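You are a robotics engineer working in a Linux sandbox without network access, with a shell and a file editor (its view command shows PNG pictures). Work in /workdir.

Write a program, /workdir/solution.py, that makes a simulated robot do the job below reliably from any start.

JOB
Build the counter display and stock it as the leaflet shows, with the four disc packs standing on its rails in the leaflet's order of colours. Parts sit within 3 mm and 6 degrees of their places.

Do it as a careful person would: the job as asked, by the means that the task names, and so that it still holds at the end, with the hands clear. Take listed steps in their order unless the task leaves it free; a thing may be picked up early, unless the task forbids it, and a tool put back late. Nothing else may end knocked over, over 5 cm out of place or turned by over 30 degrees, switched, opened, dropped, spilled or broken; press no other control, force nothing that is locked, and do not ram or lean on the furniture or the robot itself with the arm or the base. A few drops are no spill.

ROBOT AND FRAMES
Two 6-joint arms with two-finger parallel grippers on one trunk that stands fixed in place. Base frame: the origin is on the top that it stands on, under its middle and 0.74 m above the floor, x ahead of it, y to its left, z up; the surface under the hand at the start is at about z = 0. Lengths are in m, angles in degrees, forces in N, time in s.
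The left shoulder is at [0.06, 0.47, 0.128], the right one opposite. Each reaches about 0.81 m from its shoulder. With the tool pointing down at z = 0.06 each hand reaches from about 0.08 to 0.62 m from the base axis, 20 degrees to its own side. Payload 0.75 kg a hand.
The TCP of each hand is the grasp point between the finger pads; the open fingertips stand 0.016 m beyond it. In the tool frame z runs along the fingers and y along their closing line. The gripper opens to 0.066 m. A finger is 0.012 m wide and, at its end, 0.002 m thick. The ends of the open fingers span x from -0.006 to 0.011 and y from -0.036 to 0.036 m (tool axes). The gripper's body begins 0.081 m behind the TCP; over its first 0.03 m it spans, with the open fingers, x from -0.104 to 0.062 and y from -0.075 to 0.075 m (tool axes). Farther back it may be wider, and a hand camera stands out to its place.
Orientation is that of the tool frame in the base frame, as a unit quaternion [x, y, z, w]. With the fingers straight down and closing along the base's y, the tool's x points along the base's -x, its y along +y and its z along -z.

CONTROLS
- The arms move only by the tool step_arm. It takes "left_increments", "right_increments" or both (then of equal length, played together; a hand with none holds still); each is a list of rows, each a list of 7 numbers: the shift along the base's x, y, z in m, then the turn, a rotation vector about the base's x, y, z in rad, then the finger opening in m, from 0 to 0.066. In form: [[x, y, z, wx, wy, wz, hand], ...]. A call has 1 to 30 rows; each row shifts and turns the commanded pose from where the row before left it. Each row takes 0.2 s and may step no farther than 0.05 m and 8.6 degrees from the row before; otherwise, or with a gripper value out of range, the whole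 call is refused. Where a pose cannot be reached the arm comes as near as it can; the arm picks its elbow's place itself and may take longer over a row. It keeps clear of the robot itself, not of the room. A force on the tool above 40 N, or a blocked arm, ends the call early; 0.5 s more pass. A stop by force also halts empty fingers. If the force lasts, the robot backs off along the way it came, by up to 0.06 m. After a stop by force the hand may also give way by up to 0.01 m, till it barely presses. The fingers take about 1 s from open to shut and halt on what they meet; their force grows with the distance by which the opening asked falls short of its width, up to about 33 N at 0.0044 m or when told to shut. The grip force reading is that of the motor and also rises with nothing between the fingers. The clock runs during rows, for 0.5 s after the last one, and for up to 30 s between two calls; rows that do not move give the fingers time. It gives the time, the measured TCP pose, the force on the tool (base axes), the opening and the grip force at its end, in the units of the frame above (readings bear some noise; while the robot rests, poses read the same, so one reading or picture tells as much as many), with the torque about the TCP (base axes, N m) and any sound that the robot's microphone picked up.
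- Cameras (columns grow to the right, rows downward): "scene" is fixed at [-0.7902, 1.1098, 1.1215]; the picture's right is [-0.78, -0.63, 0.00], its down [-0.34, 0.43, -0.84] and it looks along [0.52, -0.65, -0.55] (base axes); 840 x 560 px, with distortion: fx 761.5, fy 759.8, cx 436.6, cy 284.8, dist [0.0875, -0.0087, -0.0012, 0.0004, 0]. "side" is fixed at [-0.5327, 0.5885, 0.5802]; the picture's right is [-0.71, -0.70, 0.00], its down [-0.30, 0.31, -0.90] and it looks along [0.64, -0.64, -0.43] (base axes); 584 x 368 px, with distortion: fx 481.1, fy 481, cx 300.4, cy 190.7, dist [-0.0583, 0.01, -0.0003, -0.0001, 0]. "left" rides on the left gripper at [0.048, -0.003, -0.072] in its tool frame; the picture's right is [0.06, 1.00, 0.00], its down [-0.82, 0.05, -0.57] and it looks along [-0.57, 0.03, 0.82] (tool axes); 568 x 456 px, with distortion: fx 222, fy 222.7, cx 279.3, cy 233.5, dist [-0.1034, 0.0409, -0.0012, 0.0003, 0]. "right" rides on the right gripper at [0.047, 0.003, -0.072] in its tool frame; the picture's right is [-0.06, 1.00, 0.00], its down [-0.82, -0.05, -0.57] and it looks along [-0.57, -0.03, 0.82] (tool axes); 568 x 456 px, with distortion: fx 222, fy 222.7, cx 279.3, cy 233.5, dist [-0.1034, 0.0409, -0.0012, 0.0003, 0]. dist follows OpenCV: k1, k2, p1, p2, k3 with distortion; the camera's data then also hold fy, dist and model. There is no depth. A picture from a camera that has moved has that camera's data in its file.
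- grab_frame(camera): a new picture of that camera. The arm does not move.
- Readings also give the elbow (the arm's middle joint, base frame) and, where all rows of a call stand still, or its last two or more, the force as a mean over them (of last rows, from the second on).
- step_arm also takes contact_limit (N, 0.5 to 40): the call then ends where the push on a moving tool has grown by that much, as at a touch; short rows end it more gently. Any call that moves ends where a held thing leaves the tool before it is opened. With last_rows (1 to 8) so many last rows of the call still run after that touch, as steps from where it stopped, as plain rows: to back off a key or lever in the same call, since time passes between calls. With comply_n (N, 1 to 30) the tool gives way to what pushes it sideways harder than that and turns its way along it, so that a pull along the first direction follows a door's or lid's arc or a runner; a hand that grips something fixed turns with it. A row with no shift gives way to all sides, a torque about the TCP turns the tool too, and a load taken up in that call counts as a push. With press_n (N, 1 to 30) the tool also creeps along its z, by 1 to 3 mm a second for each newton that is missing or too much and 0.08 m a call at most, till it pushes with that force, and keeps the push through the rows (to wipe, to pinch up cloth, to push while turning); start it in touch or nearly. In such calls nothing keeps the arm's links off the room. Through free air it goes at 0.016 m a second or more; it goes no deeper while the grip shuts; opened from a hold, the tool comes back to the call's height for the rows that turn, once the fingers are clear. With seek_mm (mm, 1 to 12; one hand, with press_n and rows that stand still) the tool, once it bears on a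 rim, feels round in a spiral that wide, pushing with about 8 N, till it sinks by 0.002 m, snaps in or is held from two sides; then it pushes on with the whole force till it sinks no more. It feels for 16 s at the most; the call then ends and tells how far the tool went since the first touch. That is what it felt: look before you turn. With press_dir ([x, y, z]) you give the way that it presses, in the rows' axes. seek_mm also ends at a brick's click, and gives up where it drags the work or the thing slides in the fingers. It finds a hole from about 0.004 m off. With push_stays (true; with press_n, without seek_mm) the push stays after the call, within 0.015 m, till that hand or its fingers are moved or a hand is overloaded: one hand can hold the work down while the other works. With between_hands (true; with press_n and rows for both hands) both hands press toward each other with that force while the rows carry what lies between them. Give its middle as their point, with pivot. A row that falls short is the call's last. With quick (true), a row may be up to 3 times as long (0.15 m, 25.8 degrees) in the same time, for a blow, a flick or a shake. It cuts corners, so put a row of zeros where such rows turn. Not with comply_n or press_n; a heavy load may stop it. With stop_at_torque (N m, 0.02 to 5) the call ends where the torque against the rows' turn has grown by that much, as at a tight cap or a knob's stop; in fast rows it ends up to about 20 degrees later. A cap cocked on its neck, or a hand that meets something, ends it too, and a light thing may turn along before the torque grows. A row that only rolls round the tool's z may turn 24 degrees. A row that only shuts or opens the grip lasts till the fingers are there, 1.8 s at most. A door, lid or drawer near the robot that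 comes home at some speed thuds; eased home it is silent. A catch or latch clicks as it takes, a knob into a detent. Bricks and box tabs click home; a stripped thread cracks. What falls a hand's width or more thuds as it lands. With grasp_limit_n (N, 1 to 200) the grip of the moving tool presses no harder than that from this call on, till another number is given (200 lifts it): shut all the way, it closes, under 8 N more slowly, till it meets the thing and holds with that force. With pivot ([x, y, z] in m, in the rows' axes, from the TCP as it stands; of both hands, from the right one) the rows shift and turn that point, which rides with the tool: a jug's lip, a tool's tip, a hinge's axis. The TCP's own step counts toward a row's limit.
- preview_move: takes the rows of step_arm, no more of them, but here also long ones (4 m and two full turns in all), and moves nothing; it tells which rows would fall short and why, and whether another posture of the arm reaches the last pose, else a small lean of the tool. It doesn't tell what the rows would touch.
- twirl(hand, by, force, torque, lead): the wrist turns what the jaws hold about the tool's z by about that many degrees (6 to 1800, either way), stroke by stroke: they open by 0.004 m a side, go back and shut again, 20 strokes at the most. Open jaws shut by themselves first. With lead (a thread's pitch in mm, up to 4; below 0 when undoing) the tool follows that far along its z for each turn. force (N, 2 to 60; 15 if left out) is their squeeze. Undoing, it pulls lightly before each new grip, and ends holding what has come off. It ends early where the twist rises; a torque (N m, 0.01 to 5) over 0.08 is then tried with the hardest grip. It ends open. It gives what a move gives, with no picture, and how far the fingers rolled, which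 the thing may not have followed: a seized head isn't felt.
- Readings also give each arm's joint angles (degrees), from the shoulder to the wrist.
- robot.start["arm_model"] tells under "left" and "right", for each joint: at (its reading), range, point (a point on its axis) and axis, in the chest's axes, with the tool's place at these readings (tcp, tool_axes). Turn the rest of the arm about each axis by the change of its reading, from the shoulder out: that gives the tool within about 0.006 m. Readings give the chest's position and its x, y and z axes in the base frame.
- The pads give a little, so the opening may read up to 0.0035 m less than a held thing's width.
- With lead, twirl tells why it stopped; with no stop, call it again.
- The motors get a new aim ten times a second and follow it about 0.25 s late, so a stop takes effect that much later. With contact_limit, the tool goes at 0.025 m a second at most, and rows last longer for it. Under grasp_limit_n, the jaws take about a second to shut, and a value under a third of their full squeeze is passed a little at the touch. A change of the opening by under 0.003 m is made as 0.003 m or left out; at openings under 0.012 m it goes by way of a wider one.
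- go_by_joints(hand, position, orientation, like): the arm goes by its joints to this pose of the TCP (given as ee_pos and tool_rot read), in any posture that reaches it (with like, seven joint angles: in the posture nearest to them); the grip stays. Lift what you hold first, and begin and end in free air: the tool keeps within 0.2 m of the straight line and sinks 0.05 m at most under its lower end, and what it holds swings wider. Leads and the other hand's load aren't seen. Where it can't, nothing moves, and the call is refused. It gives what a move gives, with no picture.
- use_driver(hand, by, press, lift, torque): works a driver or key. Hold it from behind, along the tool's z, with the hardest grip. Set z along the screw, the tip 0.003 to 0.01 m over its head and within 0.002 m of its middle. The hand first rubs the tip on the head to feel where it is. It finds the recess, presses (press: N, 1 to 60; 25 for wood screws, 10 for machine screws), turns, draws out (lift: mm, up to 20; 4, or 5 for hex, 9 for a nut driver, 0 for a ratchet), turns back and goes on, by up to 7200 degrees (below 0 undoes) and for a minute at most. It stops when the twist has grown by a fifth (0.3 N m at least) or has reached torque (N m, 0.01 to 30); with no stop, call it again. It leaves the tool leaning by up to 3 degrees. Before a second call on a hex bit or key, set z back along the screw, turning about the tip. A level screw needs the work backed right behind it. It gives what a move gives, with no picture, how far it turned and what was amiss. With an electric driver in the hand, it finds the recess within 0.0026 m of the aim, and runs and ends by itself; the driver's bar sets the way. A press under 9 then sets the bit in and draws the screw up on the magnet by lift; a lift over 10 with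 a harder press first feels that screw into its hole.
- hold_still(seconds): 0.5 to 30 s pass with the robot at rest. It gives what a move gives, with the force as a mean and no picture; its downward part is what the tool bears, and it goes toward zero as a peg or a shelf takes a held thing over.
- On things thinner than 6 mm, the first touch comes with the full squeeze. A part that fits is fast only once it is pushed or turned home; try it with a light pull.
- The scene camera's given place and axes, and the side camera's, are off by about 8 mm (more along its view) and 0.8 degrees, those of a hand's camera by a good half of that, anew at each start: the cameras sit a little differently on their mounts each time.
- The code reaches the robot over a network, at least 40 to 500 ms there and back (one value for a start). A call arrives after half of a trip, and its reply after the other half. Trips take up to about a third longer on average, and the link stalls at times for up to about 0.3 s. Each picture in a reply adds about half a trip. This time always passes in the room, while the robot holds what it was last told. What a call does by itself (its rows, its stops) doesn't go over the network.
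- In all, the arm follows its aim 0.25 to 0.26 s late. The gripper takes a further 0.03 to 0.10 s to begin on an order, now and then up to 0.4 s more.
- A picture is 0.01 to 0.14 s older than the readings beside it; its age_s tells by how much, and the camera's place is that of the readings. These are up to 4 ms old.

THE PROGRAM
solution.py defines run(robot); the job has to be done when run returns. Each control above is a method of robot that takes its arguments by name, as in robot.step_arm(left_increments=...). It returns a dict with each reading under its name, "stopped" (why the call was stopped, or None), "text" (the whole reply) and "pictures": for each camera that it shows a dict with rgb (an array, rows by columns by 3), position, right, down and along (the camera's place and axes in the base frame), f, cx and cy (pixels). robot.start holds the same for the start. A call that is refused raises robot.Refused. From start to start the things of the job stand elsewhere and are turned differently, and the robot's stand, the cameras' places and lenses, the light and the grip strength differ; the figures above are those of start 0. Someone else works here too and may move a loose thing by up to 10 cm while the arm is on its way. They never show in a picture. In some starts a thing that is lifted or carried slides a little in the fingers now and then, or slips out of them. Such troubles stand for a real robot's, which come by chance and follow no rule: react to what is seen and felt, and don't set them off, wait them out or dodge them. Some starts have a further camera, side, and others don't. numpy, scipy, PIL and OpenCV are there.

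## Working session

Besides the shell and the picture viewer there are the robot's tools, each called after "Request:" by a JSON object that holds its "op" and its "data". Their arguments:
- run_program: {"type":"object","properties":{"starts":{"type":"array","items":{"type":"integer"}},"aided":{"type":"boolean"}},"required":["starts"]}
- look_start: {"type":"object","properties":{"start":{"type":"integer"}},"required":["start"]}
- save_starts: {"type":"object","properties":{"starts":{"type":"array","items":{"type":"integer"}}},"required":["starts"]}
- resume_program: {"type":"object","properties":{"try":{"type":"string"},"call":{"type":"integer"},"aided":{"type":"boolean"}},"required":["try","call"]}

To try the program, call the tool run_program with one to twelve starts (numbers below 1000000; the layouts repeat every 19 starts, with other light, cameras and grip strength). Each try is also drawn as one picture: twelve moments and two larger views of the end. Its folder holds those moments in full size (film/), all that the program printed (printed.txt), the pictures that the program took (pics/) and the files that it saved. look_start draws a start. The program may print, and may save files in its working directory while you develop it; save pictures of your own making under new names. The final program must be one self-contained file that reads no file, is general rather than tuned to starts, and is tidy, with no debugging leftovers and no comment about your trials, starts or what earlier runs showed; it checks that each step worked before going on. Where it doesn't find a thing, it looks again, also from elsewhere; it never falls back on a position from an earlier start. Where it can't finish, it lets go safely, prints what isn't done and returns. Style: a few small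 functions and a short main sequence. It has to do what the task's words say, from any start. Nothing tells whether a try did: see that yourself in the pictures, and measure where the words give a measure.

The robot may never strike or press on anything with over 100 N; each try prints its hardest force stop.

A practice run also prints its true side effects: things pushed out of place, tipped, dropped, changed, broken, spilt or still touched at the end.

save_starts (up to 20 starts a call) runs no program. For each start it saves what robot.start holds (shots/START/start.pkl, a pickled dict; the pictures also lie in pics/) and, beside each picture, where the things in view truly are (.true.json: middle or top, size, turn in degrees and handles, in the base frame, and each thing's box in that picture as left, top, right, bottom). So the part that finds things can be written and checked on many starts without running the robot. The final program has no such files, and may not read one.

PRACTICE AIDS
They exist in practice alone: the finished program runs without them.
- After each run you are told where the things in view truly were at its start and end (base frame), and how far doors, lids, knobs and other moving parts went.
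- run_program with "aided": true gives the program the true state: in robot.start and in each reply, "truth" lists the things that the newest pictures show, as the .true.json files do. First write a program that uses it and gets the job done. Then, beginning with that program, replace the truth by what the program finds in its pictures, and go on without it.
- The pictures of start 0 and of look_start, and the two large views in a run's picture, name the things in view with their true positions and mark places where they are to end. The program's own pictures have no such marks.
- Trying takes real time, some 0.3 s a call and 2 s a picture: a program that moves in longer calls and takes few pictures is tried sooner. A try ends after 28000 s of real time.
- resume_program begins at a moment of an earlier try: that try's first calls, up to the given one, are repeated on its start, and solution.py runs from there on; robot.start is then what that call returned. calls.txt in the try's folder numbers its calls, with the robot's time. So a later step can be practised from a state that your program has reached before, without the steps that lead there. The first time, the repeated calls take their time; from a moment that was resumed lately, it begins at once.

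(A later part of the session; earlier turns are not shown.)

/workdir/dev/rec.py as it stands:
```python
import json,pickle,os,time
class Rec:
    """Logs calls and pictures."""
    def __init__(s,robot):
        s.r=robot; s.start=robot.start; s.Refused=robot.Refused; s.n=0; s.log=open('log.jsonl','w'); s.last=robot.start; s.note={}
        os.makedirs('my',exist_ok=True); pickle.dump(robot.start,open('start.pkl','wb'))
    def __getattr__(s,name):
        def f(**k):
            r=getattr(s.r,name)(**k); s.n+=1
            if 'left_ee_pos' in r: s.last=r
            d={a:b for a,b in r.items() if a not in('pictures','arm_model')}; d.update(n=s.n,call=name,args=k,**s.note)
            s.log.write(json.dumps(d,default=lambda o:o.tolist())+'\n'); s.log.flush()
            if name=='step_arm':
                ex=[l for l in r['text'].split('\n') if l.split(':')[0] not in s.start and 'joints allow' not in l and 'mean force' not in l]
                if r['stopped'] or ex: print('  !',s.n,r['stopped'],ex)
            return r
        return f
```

View /workdir/runs/047_start167/film.png

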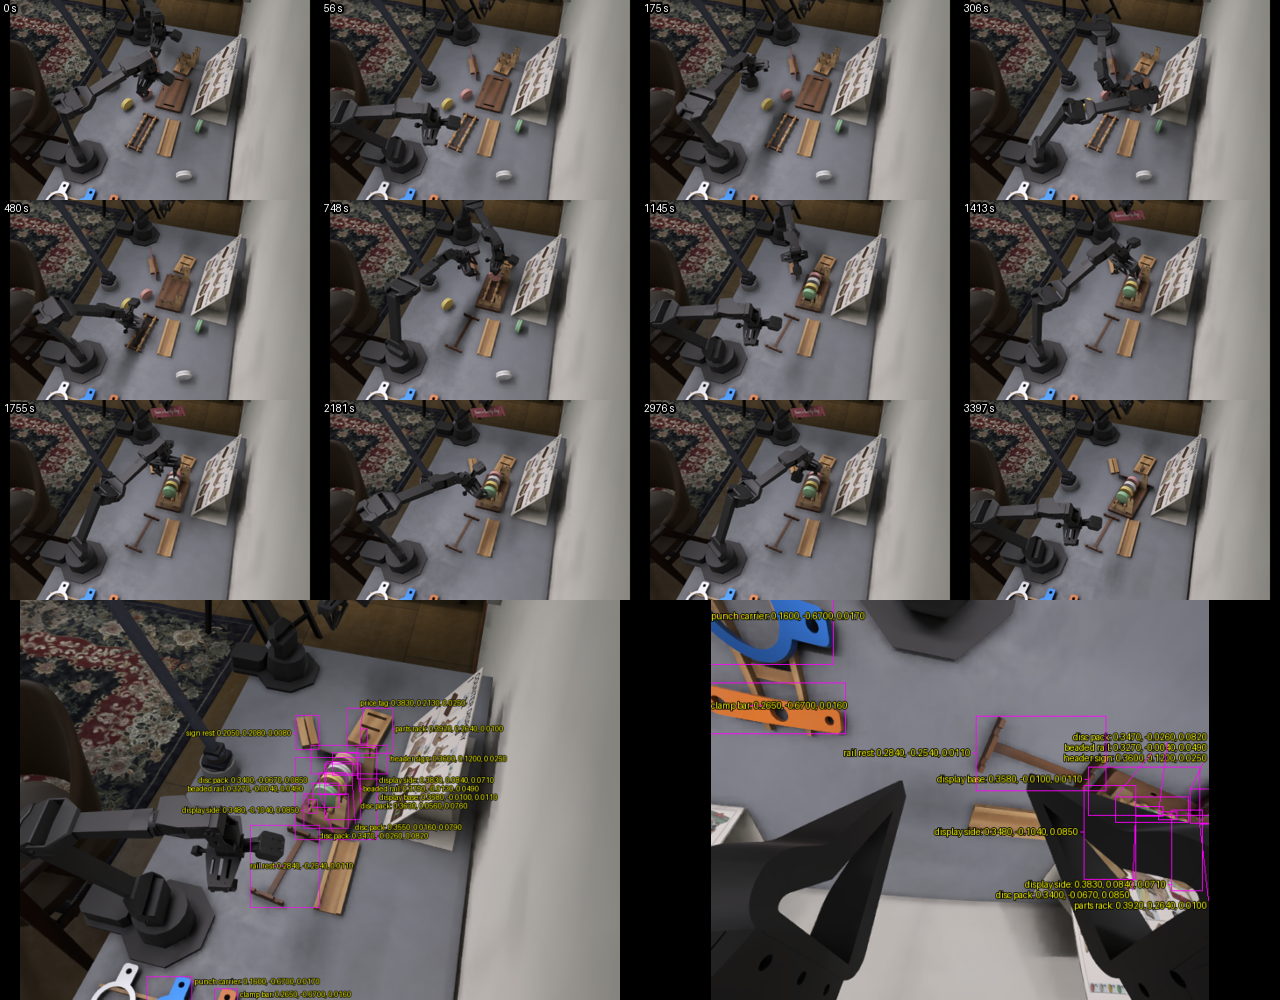

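```bash
cd /workdir && ls src && wc -l src/* && cat src/j_*.py
```

```text
a_geom.py
b_parts.py
c_vision.py
d_kin.py
e_arm.py
f_calib.py
g_find.py
h_plan.py
i_bench.py
j_handle.py
k_job.py
  191 src/a_geom.py
   58 src/b_parts.py
  179 src/c_vision.py
   58 src/d_kin.py
  212 src/e_arm.py
   50 src/f_calib.py
  186 src/g_find.py
  191 src/h_plan.py
  213 src/i_bench.py
  266 src/j_handle.py
  226 src/k_job.py
 1830 total


# ---------------------------------------------------------------- handling parts

LEAN = 12
PRESS = np.array([0, 0, -2.0])
# A tab's leading corners; how far it tips lengthwise; its depths and leans, and the depth that each must reach.
TABS = {SIDE: ([turn("z", a) @ shift(4.5, 0, -15) for a in (0, 180)], 0,
               [(4, LEAN, 1.5), (5, 0, 3), (10, 0, 7), (15, 0, 11)]),
        TAG: ([turn("z", -90) @ np.diag([1, s, 1, 1]) @ shift(2, 6.5, -15) for s in (1, -1)], 10,
              [(5, 8, 2), (8, 6, 3.5)])}
# The height at which a part meets its opening, and the half length and half width of that.
OPENINGS = {RAIL: (21, 2.5, 3), DISC: (14, 3, 4), SIGN: (38, 1.4, 1.1)}


def show(T): return (offset(T) / spread(1, 1, 1, 1, 1, 1)).round(1)  #D
def close_on(arm, part, place, grip):
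    """Slides the open fingers over a part and shuts them."""
    tool = place @ grip.tool
    arm.settle(tool @ shift(z=-32), 0.0015)
    arm.slide(tool, force=PRESS * (grip.flat and part.middle[2] < 0.06))
    arm.grasp(0.0)
    error = offset(inv(tool) @ arm.tool)
    print("      shut", show(inv(tool) @ arm.tool), arm.opening)  #D
    if not arm.holds(grip.width):
        arm.grasp(grip.loose)
        raise Trouble(f"the fingers missed the {part.name}")
    arm.load, arm.chosen, arm.grip, part.carrier = part, grip, grip.tool @ nudge(error * [1, 0, 1, 0, 1, 0]), None


def let_go(arm):
    """Takes the strain out of the arm, opens the fingers and draws them back."""
    arm.load, arm.side = None, np.zeros(6)
    arm.slide(arm.tool)
    away = arm.tool @ BACK
    arm.grasp(arm.chosen.snug)
    arm.slide(away)


def pick(bench, part, hold):
    """Grips a part where it stands and lifts it clear."""
    arm, grip = hold.arm, hold.grip
    bench.park(bench.other(arm))
    part.pose, arm.asked = hold.place, grip.loose
    bench.travel(arm, arm.model.joints(part.pose @ grip.tool @ BACK))
    before = part.pose  #D
    pictures = [arm.look()]
    for thing, sizes in ((part.carrier or part, spread(4, 4, 0.5, 0.4, 0.4, 2)),
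                         (part, spread(1.5, 1.5, 0.3, 1, 1, 1))):
        match = refine(pictures, bench.group(thing), sizes, bench.around(arm, *bench.group(thing)))
        print("   pick", thing.name, round(match, 2), show(inv(before) @ part.pose))  #D
        if match < FAIR:
            raise Missing(thing)
    close_on(arm, part, part.pose, grip)
    arm.slide(shift(z=HOVER[part.shape]) @ arm.tool, speed=0.5)


def miss(part, goal):
    """How far the farthest point of a part lies from where it belongs."""
    points = carry(inv(goal) @ part.pose, part.shape.points[::5])
    return np.abs(part.shape.distance(points)).max()


def realign(pictures, things, frame, firm, loose, others, drifts=()):
    """The match and the motion of things that may have slid; searches farther and wider till the match is good."""
    best, still = (0.0, np.eye(4)), np.eye(4)
    for start, slack, handicap in ((still, 1, 0), (still, 3, 0.06), *[(T, 2, 0.07) for T in drifts], (still, 8, 0.12)):
        motion, match, _ = align(pictures, copies(things, start), doubt(frame, firm + slack * loose), others)
        if match - handicap > best[0]:
            best = match - handicap, motion @ start
        if best[0] > GOOD + 0.06:
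            break
    return best


def see_grip(bench, arm, pictures):
    """Sees how the part lies in the fingers, between which it may have sunk."""
    part, down = arm.load, arm.tool[:3, [0, 2]] @ -arm.tool[2, [0, 2]]
    before = part.pose  #D
    match, motion = realign(pictures, [part], arm.tool @ shift(5, 0, 10), spread(0, 1, 0, 1, 0, 1),
                            spread(1.5, 0, 1.5, 0, 2.5, 0), bench.without(part) + bench.hands(),
                            [shift(*down * depth) for depth in (9, 17, 25, 33)])
    print("      grip", round(match, 2), show(inv(before) @ motion @ part.pose))  #D
    if match < FAIR:
        raise Trouble(f"the {part.name} was not seen in the fingers")
    part.pose = motion @ part.pose
    arm.grip = inv(part.pose) @ arm.tool


def see_display(bench, pictures):
    """Sees where the display stands, and corrects each picture's camera by what it shows of it."""
    display = bench.group(bench.base)
    frame = [thing for thing in display if thing.shape is not DISC]
    others = bench.without(*frame) + bench.hands()
    before = bench.base.pose  #D
    match, motion = realign(pictures, frame, bench.base.pose, spread(0, 0, 0.3, 0.1, 0.1, 0),
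                            spread(2, 2, 0, 0, 0, 1), others)
    moved = copies(frame, motion)
    fits = [align([p], moved, doubt(p.camera, spread(1.3, 1.3, 1.3, 0.3, 0.3, 0.3)), others, 20) for p in pictures]
    print("      display", round(match, 2), show(inv(before) @ motion @ before), *[f"{m:.2f} {show(inv(before) @ T @ before)[:3]}" for T, m, _ in fits])  #D
    if max(match for _, match, _ in fits) < FAIR + 0.05 or miss(moved[0], bench.base.pose) > 0.015:
        raise Missing(bench.base)
    move(display, motion)
    for picture, (error, match, _) in zip(pictures, fits):
        if match > FAIR:
            picture.camera = inv(error) @ picture.camera
    return pictures


def hand_over(bench, giver, taker, place, likeness):
    """Passes the held part from one hold to the other at a place in the air."""
    part, grip = giver.arm.load, taker.grip
    bench.park(taker.arm)
    bench.travel(giver.arm, giver.arm.model.joints(place @ giver.arm.grip))
    taker.arm.asked = grip.loose
    bench.travel(taker.arm, taker.arm.model.joints(part.pose @ likeness @ grip.tool @ BACK))
    see_grip(bench, giver.arm, bench.look())
    close_on(taker.arm, part, part.pose @ likeness, grip)
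    let_go(giver.arm)
    bench.park(giver.arm)


def lay_down(bench, arm):
    """Lowers the held part onto a free spot of the table and lets it go there."""
    things = bench.around(arm)
    for x, y, yaw in RANDOM.uniform((120, -350, -180), (480, 350, 180), (2000, 3)):
        tool = shift(x, y) @ turn("z", yaw) @ pose(arm.tool[:3, :3])
        points = carry(tool @ inv(arm.grip), arm.load.shape.points[::3])
        raised = pose(place=(0, 0, -points[:, 2].min()))
        tool, points = raised @ tool, carry(raised, points)
        if distance(points, things) > 0.025 and ease(arm, [(tool, WIDE), (tool @ BACK, WIDE)], things) > 0.2:
            bench.travel(arm, arm.model.joints(shift(z=50) @ tool))
            arm.slide(tool, speed=0.5)
            return let_go(arm)
    raise Trouble(f"there is no room to lay the {arm.load.name} down")


def leaned(corner, tip, x=0, y=0, depth=0, lean=LEAN, yaw=0):
    """The pose, from its place, of a part that leans about a corner of its tab."""
    return (corner @ shift(x, y * tip / 10, 15 - depth) @ turn("z", yaw) @ turn("y", lean)
            @ turn("x", -tip * (lean == LEAN)) @ inv(corner))


def tuck_in(bench, arm, goal):
    """Leans a part so that a corner of its tab finds the slot, draws that corner to the wall and rights the part."""
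    corners, tip, stages = TABS[arm.load.shape]

    def at(*stage):
        return goal @ leaned(corner, tip, *stage) @ arm.grip

    def where(t):  #D
        print("      " + t, show(inv(corner) @ shift(z=-15) @ inv(goal) @ arm.load.pose @ corner))  #D

    scores = []
    for corner in corners:
        scores.append(ease(arm, [(at(0, 0, depth), arm.opening) for depth in (4, -4)], bench.around(arm)))
    corner = corners[np.argmax(scores)]
    drag = PRESS + (goal @ corner)[:3, :2] @ [1.5, tip / 10]
    arm.settle(at(-2.5, -4, -5), 0.0015)
    arm.slide(at(-2.5, -4, 2), speed=0.5, force=PRESS)
    where("down")  #D
    arm.slide(*[at(*xy, 3) for xy in np.linspace((-2.5, -4), (0.3, 0.5), 6)], force=drag)
    where("drag")  #D
    arm.slide(*[at(0.3, 0.5, 4, LEAN, yaw) for yaw in (1, 2, 0, -2, 0, 1, -1, 0)], force=drag)
    where("yaw")  #D
    for depth, lean, needed in stages:
        arm.slide(at(0.3, 0, depth, lean), force=PRESS + (drag - PRESS) * (lean > 6))
        where("deeper")  #D
        if (inv(goal) @ arm.load.pose @ corner)[2, 3] > -needed * MM:
            return False
    return True


def feel_in(arm, goal):
    """Lowers a part step by step; where a push does not help, it is lifted and tried where the opening may still be."""
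    def at(z, yaw=0):
        return goal @ shift(*(aim + bias), z) @ turn("z", yaw) @ arm.grip

    def reached():
        return (inv(goal) @ arm.load.pose)[:3, 3] / MM

    height, *window = OPENINGS[arm.load.shape]
    spots = np.stack(np.meshgrid(*[np.arange(-4, 4.01, 0.1)] * 2), -1)
    chance, aim, bias, lag, bumps = np.exp(-0.5 * ((spots / 1.3) ** 2).sum(2)), np.zeros(2), np.zeros(2), 0, 0
    arm.settle(at(height))
    for left in range(height // 5 + 8, -1, -1):
        target = max(height - 5, -2)
        arm.slide(at(target - lag), speed=0.7)
        *landed, height = reached()
        print("      feel", aim.round(1), show(inv(goal) @ arm.load.pose), round(lag, 1))  #D
        bias = np.clip(bias + 0.35 * (aim - landed), -2.5, 2.5)
        lag = np.clip(lag + 0.5 * (height - max(target, 0)), 0, 4)
        if height > max(target, 0) + 2.5:
            arm.slide(*[at(target - lag, yaw) for yaw in (0, 0.6, -0.6, 0)], force=PRESS)
            height = reached()[2]
            print("      push", aim.round(1), show(inv(goal) @ arm.load.pose))  #D
        bumped = height > max(target, 0) + 2.5
        bumps += bumped
        if not left or bumps > 3 or height < 2.5 and abs(reached()[0]) < 1:
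            break
        if bumped:
            for tried, weight in ((landed, 0.85), (aim, 0.15)):
                chance *= 1 - weight * np.exp(-0.5 * (((spots - tried) / window) ** 2).sum(2))
            aim = spots.reshape(-1, 2)[cv2.GaussianBlur(chance, (0, 0), 7 * window[0], None, 7 * window[1]).argmax()]
        elif height < 2.5:
            aim = np.zeros(2)
        else:
            continue
        arm.slide(shift(z=2.5) @ arm.tool, at(height + 2.5))
        height += 1
    arm.slide(goal @ shift(*reached()[:2], max(height - 2.5, 0)) @ arm.grip, force=PRESS)


def insert(bench, arm, place):
    """Tries to put the held part in; returns whether it can be let go, which for the tag is half in."""
    part = arm.load
    if part.shape not in TABS:
        feel_in(arm, bench.base.pose @ place)
    elif not tuck_in(bench, arm, bench.base.pose @ place):
        return False
    elif part.shape is TAG:
        return True
    see_grip(bench, arm, see_display(bench, bench.look()))
    goal = bench.base.pose @ place
    print("   set", part.name, show(inv(goal) @ part.pose), round(miss(part, goal) / MM, 1))  #D
    return miss(part, goal) < 0.004 and (part.shape is not DISC or abs((inv(goal) @ part.pose)[0, 3]) < 0.0018)


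def approach(bench, arm, place):
    """Stops high over the display, sees that it still stands there, and brings the held part down over its place."""
    def go_above(*heights):
        tools = [shift(z=height) @ bench.base.pose @ place @ entry(arm.load.shape) @ arm.grip for height in heights]
        easy = [tool for tool in tools if ease(arm, [(tool, arm.opening)], bench.around(arm)) > 0.2]
        print("      approach", heights[len(tools) - len(easy):])  #D
        bench.travel(arm, arm.model.joints(easy[0] if easy else tools[-1]))

    watcher, hover = bench.other(arm), HOVER[arm.load.shape]
    bench.park(watcher)
    go_above(130, 100, 70, hover)
    try:
        see_display(bench, [arm.look()])
    except Missing:
        bench.watch(watcher, [bench.base], 20)
        see_display(bench, [watcher.look()])
        bench.park(watcher)
    go_above(hover + 15, hover + 8, hover)


def set_in(bench, arm, place):
    """Sets the held part into its place on the base while the other hand's camera watches."""
    approach(bench, arm, place)
    part, base, hover = arm.load, bench.base, HOVER[arm.load.shape]
    tool = base.pose @ place @ entry(part.shape) @ arm.grip
    corners, tip, _ = TABS.get(part.shape, ([], 0, []))
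    ahead = [tool, tool @ BACK] + [base.pose @ place @ leaned(corner, tip) @ arm.grip for corner in corners]
    swept = [thing for T in ahead for thing in arm.body(arm.model.joints(T), arm.chosen.snug)]
    for choice in (120, 20, 20):
        bench.watch(bench.other(arm), [part], choice, swept)
        see_grip(bench, arm, see_display(bench, bench.look()))
        if insert(bench, arm, place):
            let_go(arm)
            part.pose = base.pose @ place
            return
        level = min(miss(part, base.pose @ place) / MM, hover)  # A part that is lifted askew takes others with it.
        arm.slide(*[shift(z=z) @ base.pose @ place @ arm.grip for z in (level, hover)], speed=0.5)
    raise Trouble(f"the {part.name} did not go in")
```

```bash
cd /workdir && cat src/k_*.py; cat dev/driver.py; cat dev/runner.py; cat dev/build.sh
```

```text
# ---------------------------------------------------------------- the job

# No point of a part that is done may be seen farther than this from its place.
SEATED = 0.0027


class Step:
    """A step of the leaflet: a place on the base, the parts that may go there, and the one seen to sit there."""

    def __init__(self, parts, place):
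        self.parts, self.place, self.part = parts, place, None


def leaflet_steps(bench, order):
    """Sides, rails, packs, sign and tag, in the leaflet's order."""
    ends = sorted((shift(-97), shift(97)), key=lambda place: (bench.base.pose @ place)[1, 3])
    packs = sorted(bench.named("pack"), key=lambda pack: order.index(pack.colour))
    return [*[Step(bench.named("side"), place) for place in ends],
            *[Step(bench.named("rail"), shift(0, y, 20)) for y in (14, -34)],
            *[Step([pack], shift(41.5 * (i - 1.5), -10, 51)) for i, pack in enumerate(packs)],
            Step(bench.named("sign"), shift(0, 50, 78)), Step(bench.named("tag"), shift(0, -61.7, 0))]


def spare_parts(bench, step):
    """The parts that are left for a step, or the one that is in a hand for it."""
    held = [arm.load for arm in bench.arms if arm.load]
    return held or [part for part in step.parts if part.carrier is not bench.base]


def best_drag(bench):
    """A hold on the base and a path to where all parts can be set in, if they cannot where it lies."""
    base, jobs = bench.base, []
    for i, step in enumerate(bench.steps):
        part = ([part for part in step.parts if part.carrier is not base] or [None])[-1]
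        if not step.part and part.shape in (SIDE, SIGN, TAG):
            jobs.insert(0 if part.shape is TAG else len(jobs), (
                part, step.place, holds(bench.arms, part, part.pose, bench.without(part), False),
                [(earlier.parts[0].shape, earlier.place) for earlier in bench.steps[:i]]))
    things = bench.without(*bench.group(base), *[arm.load for arm in bench.arms])
    best = workability(bench.arms, base.pose, jobs, things), None, None
    print("   workability", round(best[0], 2))  #D
    if best[0] < 0.15:
        handles = sorted(holds(bench.free, base, base.pose, bench.without(base), False), key=lambda hold: hold.score)
        for hold in {(hold.arm, hold.grip.tool[0, 3] > 0): hold for hold in handles}.values():
            for path in drags(base, hold, things)[::4]:
                handicap = 1 + 0.05 * len(path)
                score = workability(bench.arms, path[-1], jobs, things, best[0] * handicap) / handicap
                best = max(best, (score, hold, path), key=lambda entry: entry[0])
        print("   drag", round(best[0], 2), best[1] and (best[1].arm.name, len(best[2]), best[2][-1][:2, 3].round(3), round(heading(best[2][-1]))))  #D
    return best[1:]


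def release_base(bench, arm):
    """Lets go of the base, which lies flat with all that is built on it."""
    base = bench.base
    base.pose = shift(*base.pose[:2, 3] / MM, 22) @ turn("z", heading(base.pose))
    for step in bench.steps:
        if step.part:
            step.part.pose = base.pose @ step.place
    let_go(arm)


def place_base(bench):
    """Drags the base, by the wall beside an empty slot, to where the hands reach all of it."""
    hold, path = (None, None) if bench.steps[1].part else best_drag(bench)
    if hold:
        arm, base, display = hold.arm, bench.base, bench.group(bench.base)
        pick(bench, base, hold)
        for place in path:
            tool = place @ arm.grip
            arm.slide(tool, speed=0.7, force=2 * unit(tool[:3, 3] - arm.tool[:3, 3]))
        release_base(bench, arm)
        if refine(bench.tour(arm, [base.middle], (0.22, 0.3), 2), display, 2 * FLAT, bench.without(*display)) < FAIR:
            raise Missing(base)


def inspect(bench, steps, parts):
    """Looks closely with each free hand, again while in doubt; a step is done only if its part sits in its place."""
    pictures, doubtful = [], list(zip(steps, parts))
    for choice in (120, 20, 20):
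        for arm in bench.free:
            bench.rest()
            bench.watch(arm, [part for _, part in doubtful], choice)
            pictures.append(arm.look())
        bench.rest()
        see_display(bench, pictures)
        unseen = []
        for step, part in doubtful:
            step.part, part.carrier, goal = None, None, bench.base.pose @ step.place
            match = refine(pictures, [part], spread(2, 2, 3, 2, 2, 2), bench.without(part))
            print("   inspected", part.name, round(match, 2), show(inv(goal) @ part.pose), round(miss(part, goal) / MM, 1))  #D
            if match < FAIR:
                unseen.append(part)
            elif miss(part, goal) < SEATED:
                step.part, part.carrier, part.pose = part, bench.base, goal
        doubtful = [(step, part) for step, part in doubtful if not step.part]
        if not doubtful:
            return
    if unseen:
        raise Missing(unseen[0])


def fit(bench, step):
    """Brings the handiest of a step's parts, or one that has fallen, to its place, and looks at it there."""
    goal, options = bench.base.pose @ step.place, []
    for part in spare_parts(bench, step):
        if miss(part, goal) < SEATED and len(bench.free) == 2:
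            return inspect(bench, [step], [part])
        things = bench.without(part)
        picks, sets = holds(bench.arms, part, part.pose, things, False), holds(bench.arms, part, goal, things, True)
        options.append((plan(picks, sets, part, things), picks, sets, part, things))
    way, picks, sets, part, things = max(options, key=lambda option: option[0].score * (1 if option[3].carrier else 20))
    if way.score <= 0.01:
        way = relay(bench.arms, picks, sets, part, things) or way
    if not way.first:
        raise Trouble(f"there is no way to grip the {part.name} and set it in")
    print(f"{part.name:5} {way.score:.2f}", *[f"{h.arm.name} {h.score:.2f} grip {GRIPS[part.shape].index(h.grip)}" for h in way[1:3]], "HANDOVER" if way.meeting else "", len(picks), len(sets))  #D
    place = None if way.last.place is None else inv(bench.base.pose) @ way.last.place
    if not way.first.arm.load:
        pick(bench, part, way.first)
    if way.meeting:
        hand_over(bench, way.first, way.last, *way.meeting)
    if place is not None:
        set_in(bench, way.last.arm, place)
        inspect(bench, [step], [part])


def inspect_loose(bench):
    """Looks again at the parts that only rest in their places and may have been knocked."""
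    loose = [step for step in bench.steps if step.part and step.part.shape in (DISC, SIGN)]
    if loose:
        inspect(bench, loose, [step.part for step in loose])


def build(bench):
    """Does the steps in their order, until a last look at the loose parts finds none left to do."""
    place_base(bench)
    for count in range(24):
        if count == 0 or all(step.part for step in bench.steps):
            inspect_loose(bench)
        todo = [step for step in bench.steps if not step.part]
        if not todo:
            return
        for arm in bench.arms:
            if arm.load and arm.load not in todo[0].parts:
                lay_down(bench, arm)
        fit(bench, todo[0])
    raise Trouble("a part does not stay in its place")


def back_off(bench, arm):
    """Lifts a hand with a load, or draws an empty one back along its fingers, until it is in the clear."""
    for _ in range(4 if arm.load else 1):
        away = shift(z=25) @ arm.tool if arm.load else arm.tool @ BACK
        gap = arm.clearance(arm.joints, arm.opening, bench.around(arm), arm.cargo())
        if gap < 0.02 and margin(arm.model.joints(away)) > 2:
            arm.slide(away, speed=0.5)


def withdraw(bench):
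    """Gets the hands clear after a trouble; returns what they no longer hold."""
    held = {arm.load for arm in bench.arms if arm.load}
    for arm in bench.arms:
        with contextlib.suppress(Trouble):
            arm.grasp(arm.asked)
        if arm.load is bench.base:
            release_base(bench, arm)
        elif arm.load and not arm.holds(arm.chosen.width):
            arm.load.pose, arm.load = shift(z=-500) @ arm.load.pose, None
    if bench.arms[0].load and bench.arms[0].load is bench.arms[1].load:
        let_go(bench.arms[0])
    for arm in bench.arms:
        back_off(bench, arm)
    bench.rest()
    for arm in bench.arms:
        arm.anchor()
    return list(held - {arm.load for arm in bench.arms})


def recover(bench, trouble):
    """Withdraws the hands and finds again whatever is not where it was."""
    for thing in set(withdraw(bench) + ([trouble.thing] if isinstance(trouble, Missing) else [])):
        thing.carrier = None
        bench.lost.append(bench.group(thing))
    if bench.lost:
        search(bench, [picture for group in bench.lost for picture in bench.circle(group[0].middle, 5)], 0.25)


def persevere(bench):
    """Builds the display, starting afresh from how things stand after each trouble."""
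    trouble = None
    for _ in range(12):
        try:
            if trouble:
                print(f"Looking again, as {trouble}.")
                recover(bench, trouble)
            return build(bench)
        except Trouble as new:
            trouble = new
    raise trouble


def give_up(bench, reason):
    """Empties and parks the hands, and tells what is not done."""
    with contextlib.suppress(Trouble):
        withdraw(bench)
    for arm in bench.arms:
        with contextlib.suppress(Trouble):
            if arm.load:
                lay_down(bench, arm)
            bench.park(arm)
    missing = [step.parts[0].name for step in bench.steps if not step.part] if bench.steps else ["all parts"]
    print(f"Not finished, as {reason}. Not in place: {', '.join(missing) or 'none, but the last look failed'}.")


def run(robot):
    bench = Bench(robot)
    try:
        order = take_stock(bench)
        bench.steps = leaflet_steps(bench, order)
        persevere(bench)
        print("The display is built and stocked:", ", ".join(order))
    except Exception as reason:
        give_up(bench, reason)
import sys; sys.path.insert(0,'/workdir/dev')
from runner import *
def run(robot):
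    whole(robot,limit=5)
"""Dev harness: logging, overlays, checkpoints."""
import sys,os,pickle,time,traceback; sys.path.insert(0,'/workdir/dev')
import main as M
from main import *
from rec import Rec
import sv
np.set_printoptions(suppress=True,linewidth=200)
S1=spread(1,1,1,1,1,1)
NAMED={id(v):k for k,v in vars(M).items() if isinstance(v,(Shape,Thing))}
for sh,gs in GRIPS.items():
    for i,g in enumerate(gs): NAMED[id(g)]=(NAMED[id(sh)],i)
class Pk(pickle.Pickler):
    def persistent_id(s,o): return 'robot' if isinstance(o,Rec) else NAMED.get(id(o))
def save(robot,state,tag=''):
    Pk(open(f'ck_{robot.n}.pkl','wb')).dump(state); print('CHECKPOINT',robot.n,tag)
def restore(robot,path):
    class Un(pickle.Unpickler):
        def persistent_load(s,k): return robot if k=='robot' else getattr(M,k) if isinstance(k,str) else GRIPS[getattr(M,k[0])][k[1]]
    return Un(open(path,'rb')).load()
COUNT=[0]; _align=M.align; ON=[True]
def align_hook(pictures,things,cov,others=(),tries=60):
    r=_align(pictures,things,cov,others,tries)
    if ON[0] and 0<len(pictures)<=2 and tries==60:
        th=[Thing(t.name,t.shape,r[0]@t.pose) for t in things]; COUNT[0]+=1
        os.makedirs('my',exist_ok=True)
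        sv.sheet([sv.draw(p,th,others,s=1.5) for p in pictures],len(pictures),f'my/{COUNT[0]:03d}_{things[0].name}.jpg',labels=[f'{COUNT[0]} {things[0].name} {r[1]:.2f}'])
    return r
M.align=align_hook

def resume(robot,run,call):
    """Restores the checkpoint of a try; numbers calls on from there."""
    robot=Rec(robot); robot.n=call
    return robot,restore(robot,f'/workdir/runs/{run}/ck_{call}.pkl')
import builtins
_print=builtins.print
def quiet():
    """Sends prints to debug.txt; say() prints to both."""
    f=open('debug.txt','w')
    def p(*a,**k): _print(*a,file=f,flush=True)
    builtins.print=p
def say(*a):
    if builtins.print is not _print: builtins.print(*a)
    _print(*a)

def hooks(robot,limit=4):
    """Checkpoints after each fit and before each recovery."""
    fit0,rec0=M.fit,M.recover; n=[0]
    def fit1(bench,step):
        fit0(bench,step); save(robot,bench,f'fit {bench.steps.index(step)}')
    def rec1(bench,trouble):
        save(robot,(bench,getattr(trouble,'thing',None)),'trouble'); n[0]+=1
        say('TROUBLE',robot.n,[bool(s.part) for s in bench.steps].index(False) if not all(s.part for s in bench.steps) else 'end',trouble)
        if n[0]>limit: raise SystemExit
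        rec0(bench,trouble)
    M.fit,M.recover=fit1,rec1
def whole(robot,limit=4):
    robot=Rec(robot); t0=time.process_time(); quiet(); hooks(robot,limit)
    bench=Bench(robot); bench.steps=leaflet_steps(bench,take_stock(bench)); save(robot,bench,'stock')
    go_on(bench)
def go_on(bench):
    try: M.persevere(bench); say('DONE',round(time.process_time()))
    except (Trouble,SystemExit) as e: say('GAVE UP',e)
def carry_on(robot,run,call,limit=4):
    robot,state=resume(robot,run,call); quiet(); hooks(robot,limit)
    if isinstance(state,tuple):
        state,thing=state
        try: M.recover(state,Missing(thing) if thing else Trouble('resumed'))
        except Trouble as e: say('recover failed',e)
    go_on(state)

def droppy(steps,seed=0):
    """Practice only: opens the fingers part way through the first carry of these steps."""
    rng=np.random.default_rng(seed); todo=set(steps); travel0=Bench.travel
    def travel(bench,arm,joints):
        i=[bool(s.part) for s in bench.steps].index(False) if bench.steps and not all(s.part for s in bench.steps) else -1
        if arm.load and i in todo:
            todo.discard(i); things=bench.around(arm); load=carry(inv(arm.grip),arm.load.shape.points[::4])
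            path=arm.route(arm.joints,joints,lambda q: arm.clearance(q,arm.opening,things,load))
            f=rng.uniform(0.05,0.6); k=int(np.argmax([np.abs(b-a).max() for a,b in zip(path,path[1:])])) if len(path)>1 else 0
            arm.follow(path[:k+1]+[path[k]+f*(path[min(k+1,len(path)-1)]-path[k])],0.6)
            say('DROP',arm.robot.n,arm.load.name,arm.load.middle.round(3))
            with contextlib.suppress(Trouble): arm.grasp(arm.chosen.width+0.01)
            arm.grasp(0.0)
        travel0(bench,arm,joints)
    Bench.travel=travel

def misplace(steps,seed=0):
    """Practice only: spoils the remembered place of the step's part (or of the base, for negative steps) by 3-10 cm."""
    rng=np.random.default_rng(seed); todo=set(steps); fit0=M.fit
    def fit1(bench,step):
        i=bench.steps.index(step)
        for k in (i,-i-1):
            if k in todo:
                todo.discard(k); part=spare_parts(bench,step)[0]; t=bench.base if k<0 else part.carrier or part; G=bench.group(t)
                for _ in range(300):
                    a=rng.uniform(0,7); d=rng.uniform(20,100); T=shift(d*np.cos(a),d*np.sin(a))@pose(place=t.middle)@turn('z',rng.uniform(-15,15))@pose(place=-t.middle)
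                    if distance(np.vstack([carry(T@g.pose,g.shape.points) for g in G]),bench.without(*G))>0.02: 
                        move(G,T); say('MISPLACED',t.name,round(d)); break
        fit0(bench,step)
    M.fit=fit1
def fail_at(robot,name):
    """Practice only: the real run(), with an error while this part is held."""
    set0=M.set_in; quiet()
    def set1(bench,arm,place):
        if arm.load.name==name:
            bench.travel(arm,arm.model.joints(shift(z=40)@bench.base.pose@place@arm.grip)); raise ValueError('injected')
        set0(bench,arm,place)
    M.set_in=set1; M.print=lambda *a,**k: say(*a) if str(a[0]).startswith(('Not','The','Look')) else builtins.print(*a)
    M.run(Rec(robot))
#!/bin/sh
# dev/main.py keeps the lines marked #D; dev/clean.py is the program without them.
cat /workdir/src/[a-z]_*.py > /workdir/dev/main.py
grep -v '#D$' /workdir/dev/main.py > /workdir/dev/clean.py
```

```bash
cd /workdir && wc -l runs/047_start167/calls.txt && head -5 runs/047_start167/calls.txt | cut -c1-400 && awk 'NR>=385 && NR<=560' runs/047_start167/calls.txt | cut -c1-200; ls runs/047_start167/pics | head -20
```

```text
1188 runs/047_start167/calls.txt
1 5.1 s step_arm
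2 6.0 s go_by_joints
3 9.9 s step_arm
4 10.8 s go_by_joints
5 15.6 s step_arm
385 1048.4 s step_arm
386 1048.6 s grab_frame
387 1056.1 s step_arm
388 1062.0 s step_arm
389 1073.4 s step_arm
390 1074.3 s step_arm
391 1074.4 s grab_frame
392 1074.7 s grab_frame
393 1078.4 s step_arm
394 1079.9 s step_arm
395 1081.1 s step_arm
396 1082.4 s step_arm
397 1084.0 s step_arm
398 1086.0 s step_arm
399 1087.5 s step_arm
400 1088.8 s step_arm
401 1089.0 s grab_frame
402 1089.2 s grab_frame
403 1091.8 s step_arm
404 1093.5 s step_arm
405 1097.2 s step_arm
406 1104.2 s step_arm
407 1105.1 s step_arm
408 1110.8 s step_arm
409 1118.3 s step_arm
410 1118.5 s grab_frame
411 1125.1 s step_arm
412 1131.8 s step_arm
413 1132.0 s grab_frame
414 1138.0 s step_arm
415 1145.0 s step_arm
416 1145.1 s grab_frame
417 1147.0 s step_arm
418 1148.5 s step_arm
419 1149.8 s step_arm
420 1151.2 s step_arm
421 1154.0 s step_arm
422 1155.8 s step_arm
423 1159.3 s step_arm
424 1166.1 s step_arm
425 1169.3 s step_arm
426 1169.5 s grab_frame
427 1173.1 s step_arm
428 1179.8 s step_arm
429 1180.0 s grab_frame
430 1180.2 s grab_frame
431 1183.0 s step_arm
432 1184.5 s step_arm
433 1186.0 s step_arm
434 1187.2 s step_arm
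435 1188.6 s step_arm
436 1189.8 s step_arm
437 1191.2 s step_arm
438 1192.7 s step_arm
439 1194.2 s step_arm
440 1195.6 s step_arm
441 1197.1 s step_arm
442 1198.5 s step_arm
443 1200.0 s step_arm
444 1201.6 s step_arm
445 1202.9 s step_arm
446 1203.1 s grab_frame
447 1203.3 s grab_frame
448 1207.6 s step_arm
449 1209.6 s step_arm
450 1209.8 s grab_frame
451 1210.0 s grab_frame
452 1211.9 s step_arm
453 1213.2 s step_arm
454 1214.6 s step_arm
455 1215.9 s step_arm
456 1217.1 s step_arm
457 1218.4 s step_arm
458 1219.7 s step_arm
459 1221.2 s step_arm
460 1222.7 s step_arm
461 1224.2 s step_arm
462 1225.7 s step_arm
463 1227.1 s step_arm
464 1228.6 s step_arm
465 1230.1 s step_arm
466 1231.4 s step_arm
467 1232.8 s step_arm
468 1234.1 s step_arm
469 1235.4 s step_arm
470 1235.5 s grab_frame
471 1235.8 s grab_frame
472 1240.8 s step_arm
473 1243.9 s step_arm
474 1244.1 s grab_frame
475 1244.3 s grab_frame
476 1247.0 s step_arm
477 1248.7 s step_arm
478 1250.2 s step_arm
479 1251.6 s step_arm
480 1252.9 s step_arm
481 1254.2 s step_arm
482 1255.6 s step_arm
483 1257.2 s step_arm
484 1258.6 s step_arm
485 1260.1 s step_arm
486 1261.6 s step_arm
487 1263.7 s step_arm
488 1265.4 s step_arm
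489 1267.7 s step_arm
490 1269.2 s step_arm
491 1270.8 s step_arm
492 1272.9 s step_arm
493 1274.4 s step_arm
494 1276.0 s step_arm
495 1278.3 s step_arm
496 1279.8 s step_arm
497 1281.5 s step_arm
498 1283.8 s step_arm
499 1285.1 s step_arm
500 1285.3 s grab_frame
501 1285.5 s grab_frame
502 1290.2 s step_arm
503 1291.7 s step_arm
504 1293.1 s step_arm
505 1295.7 s step_arm
506 1298.2 s step_arm
507 1300.7 s step_arm
508 1304.4 s step_arm
509 1311.1 s step_arm
510 1314.2 s step_arm
511 1318.5 s step_arm
512 1319.4 s go_by_joints
513 1320.3 s go_by_joints
514 1328.7 s step_arm
515 1329.5 s step_arm
516 1329.7 s grab_frame
517 1336.6 s step_arm
518 1337.7 s step_arm
519 1339.7 s step_arm
520 1341.2 s step_arm
521 1343.7 s step_arm
522 1344.6 s go_by_joints
523 1345.5 s go_by_joints
524 1349.7 s step_arm
525 1349.8 s grab_frame
526 1354.0 s step_arm
527 1354.1 s grab_frame
528 1359.1 s step_arm
529 1359.3 s grab_frame
530 1366.3 s step_arm
531 1369.5 s step_arm
532 1369.7 s grab_frame
533 1373.7 s step_arm
534 1373.8 s grab_frame
535 1391.3 s step_arm
536 1395.0 s step_arm
537 1395.2 s grab_frame
538 1398.6 s step_arm
539 1398.8 s grab_frame
540 1402.0 s step_arm
541 1402.2 s grab_frame
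542 1407.3 s step_arm
543 1407.5 s grab_frame
544 1413.1 s step_arm
545 1413.2 s grab_frame
546 1416.0 s step_arm
547 1416.2 s grab_frame
548 1420.1 s step_arm
549 1420.3 s grab_frame
550 1424.1 s step_arm
551 1424.3 s grab_frame
552 1428.7 s step_arm
553 1428.8 s grab_frame
554 1432.8 s step_arm
555 1433.0 s grab_frame
556 1439.9 s step_arm
557 1446.0 s step_arm
558 1446.2 s grab_frame
559 1451.4 s step_arm
560 1451.5 s grab_frame
000_left.json
000_left.png
000_right.json
000_right.png
000_scene.json
000_scene.png
000_side.json
000_side.png
008_left.json
008_left.png
011_left.json
011_left.png
013_left.json
013_left.png
016_left.json
016_left.png
019_left.json
019_left.png
023_left.json
023_left.png
```

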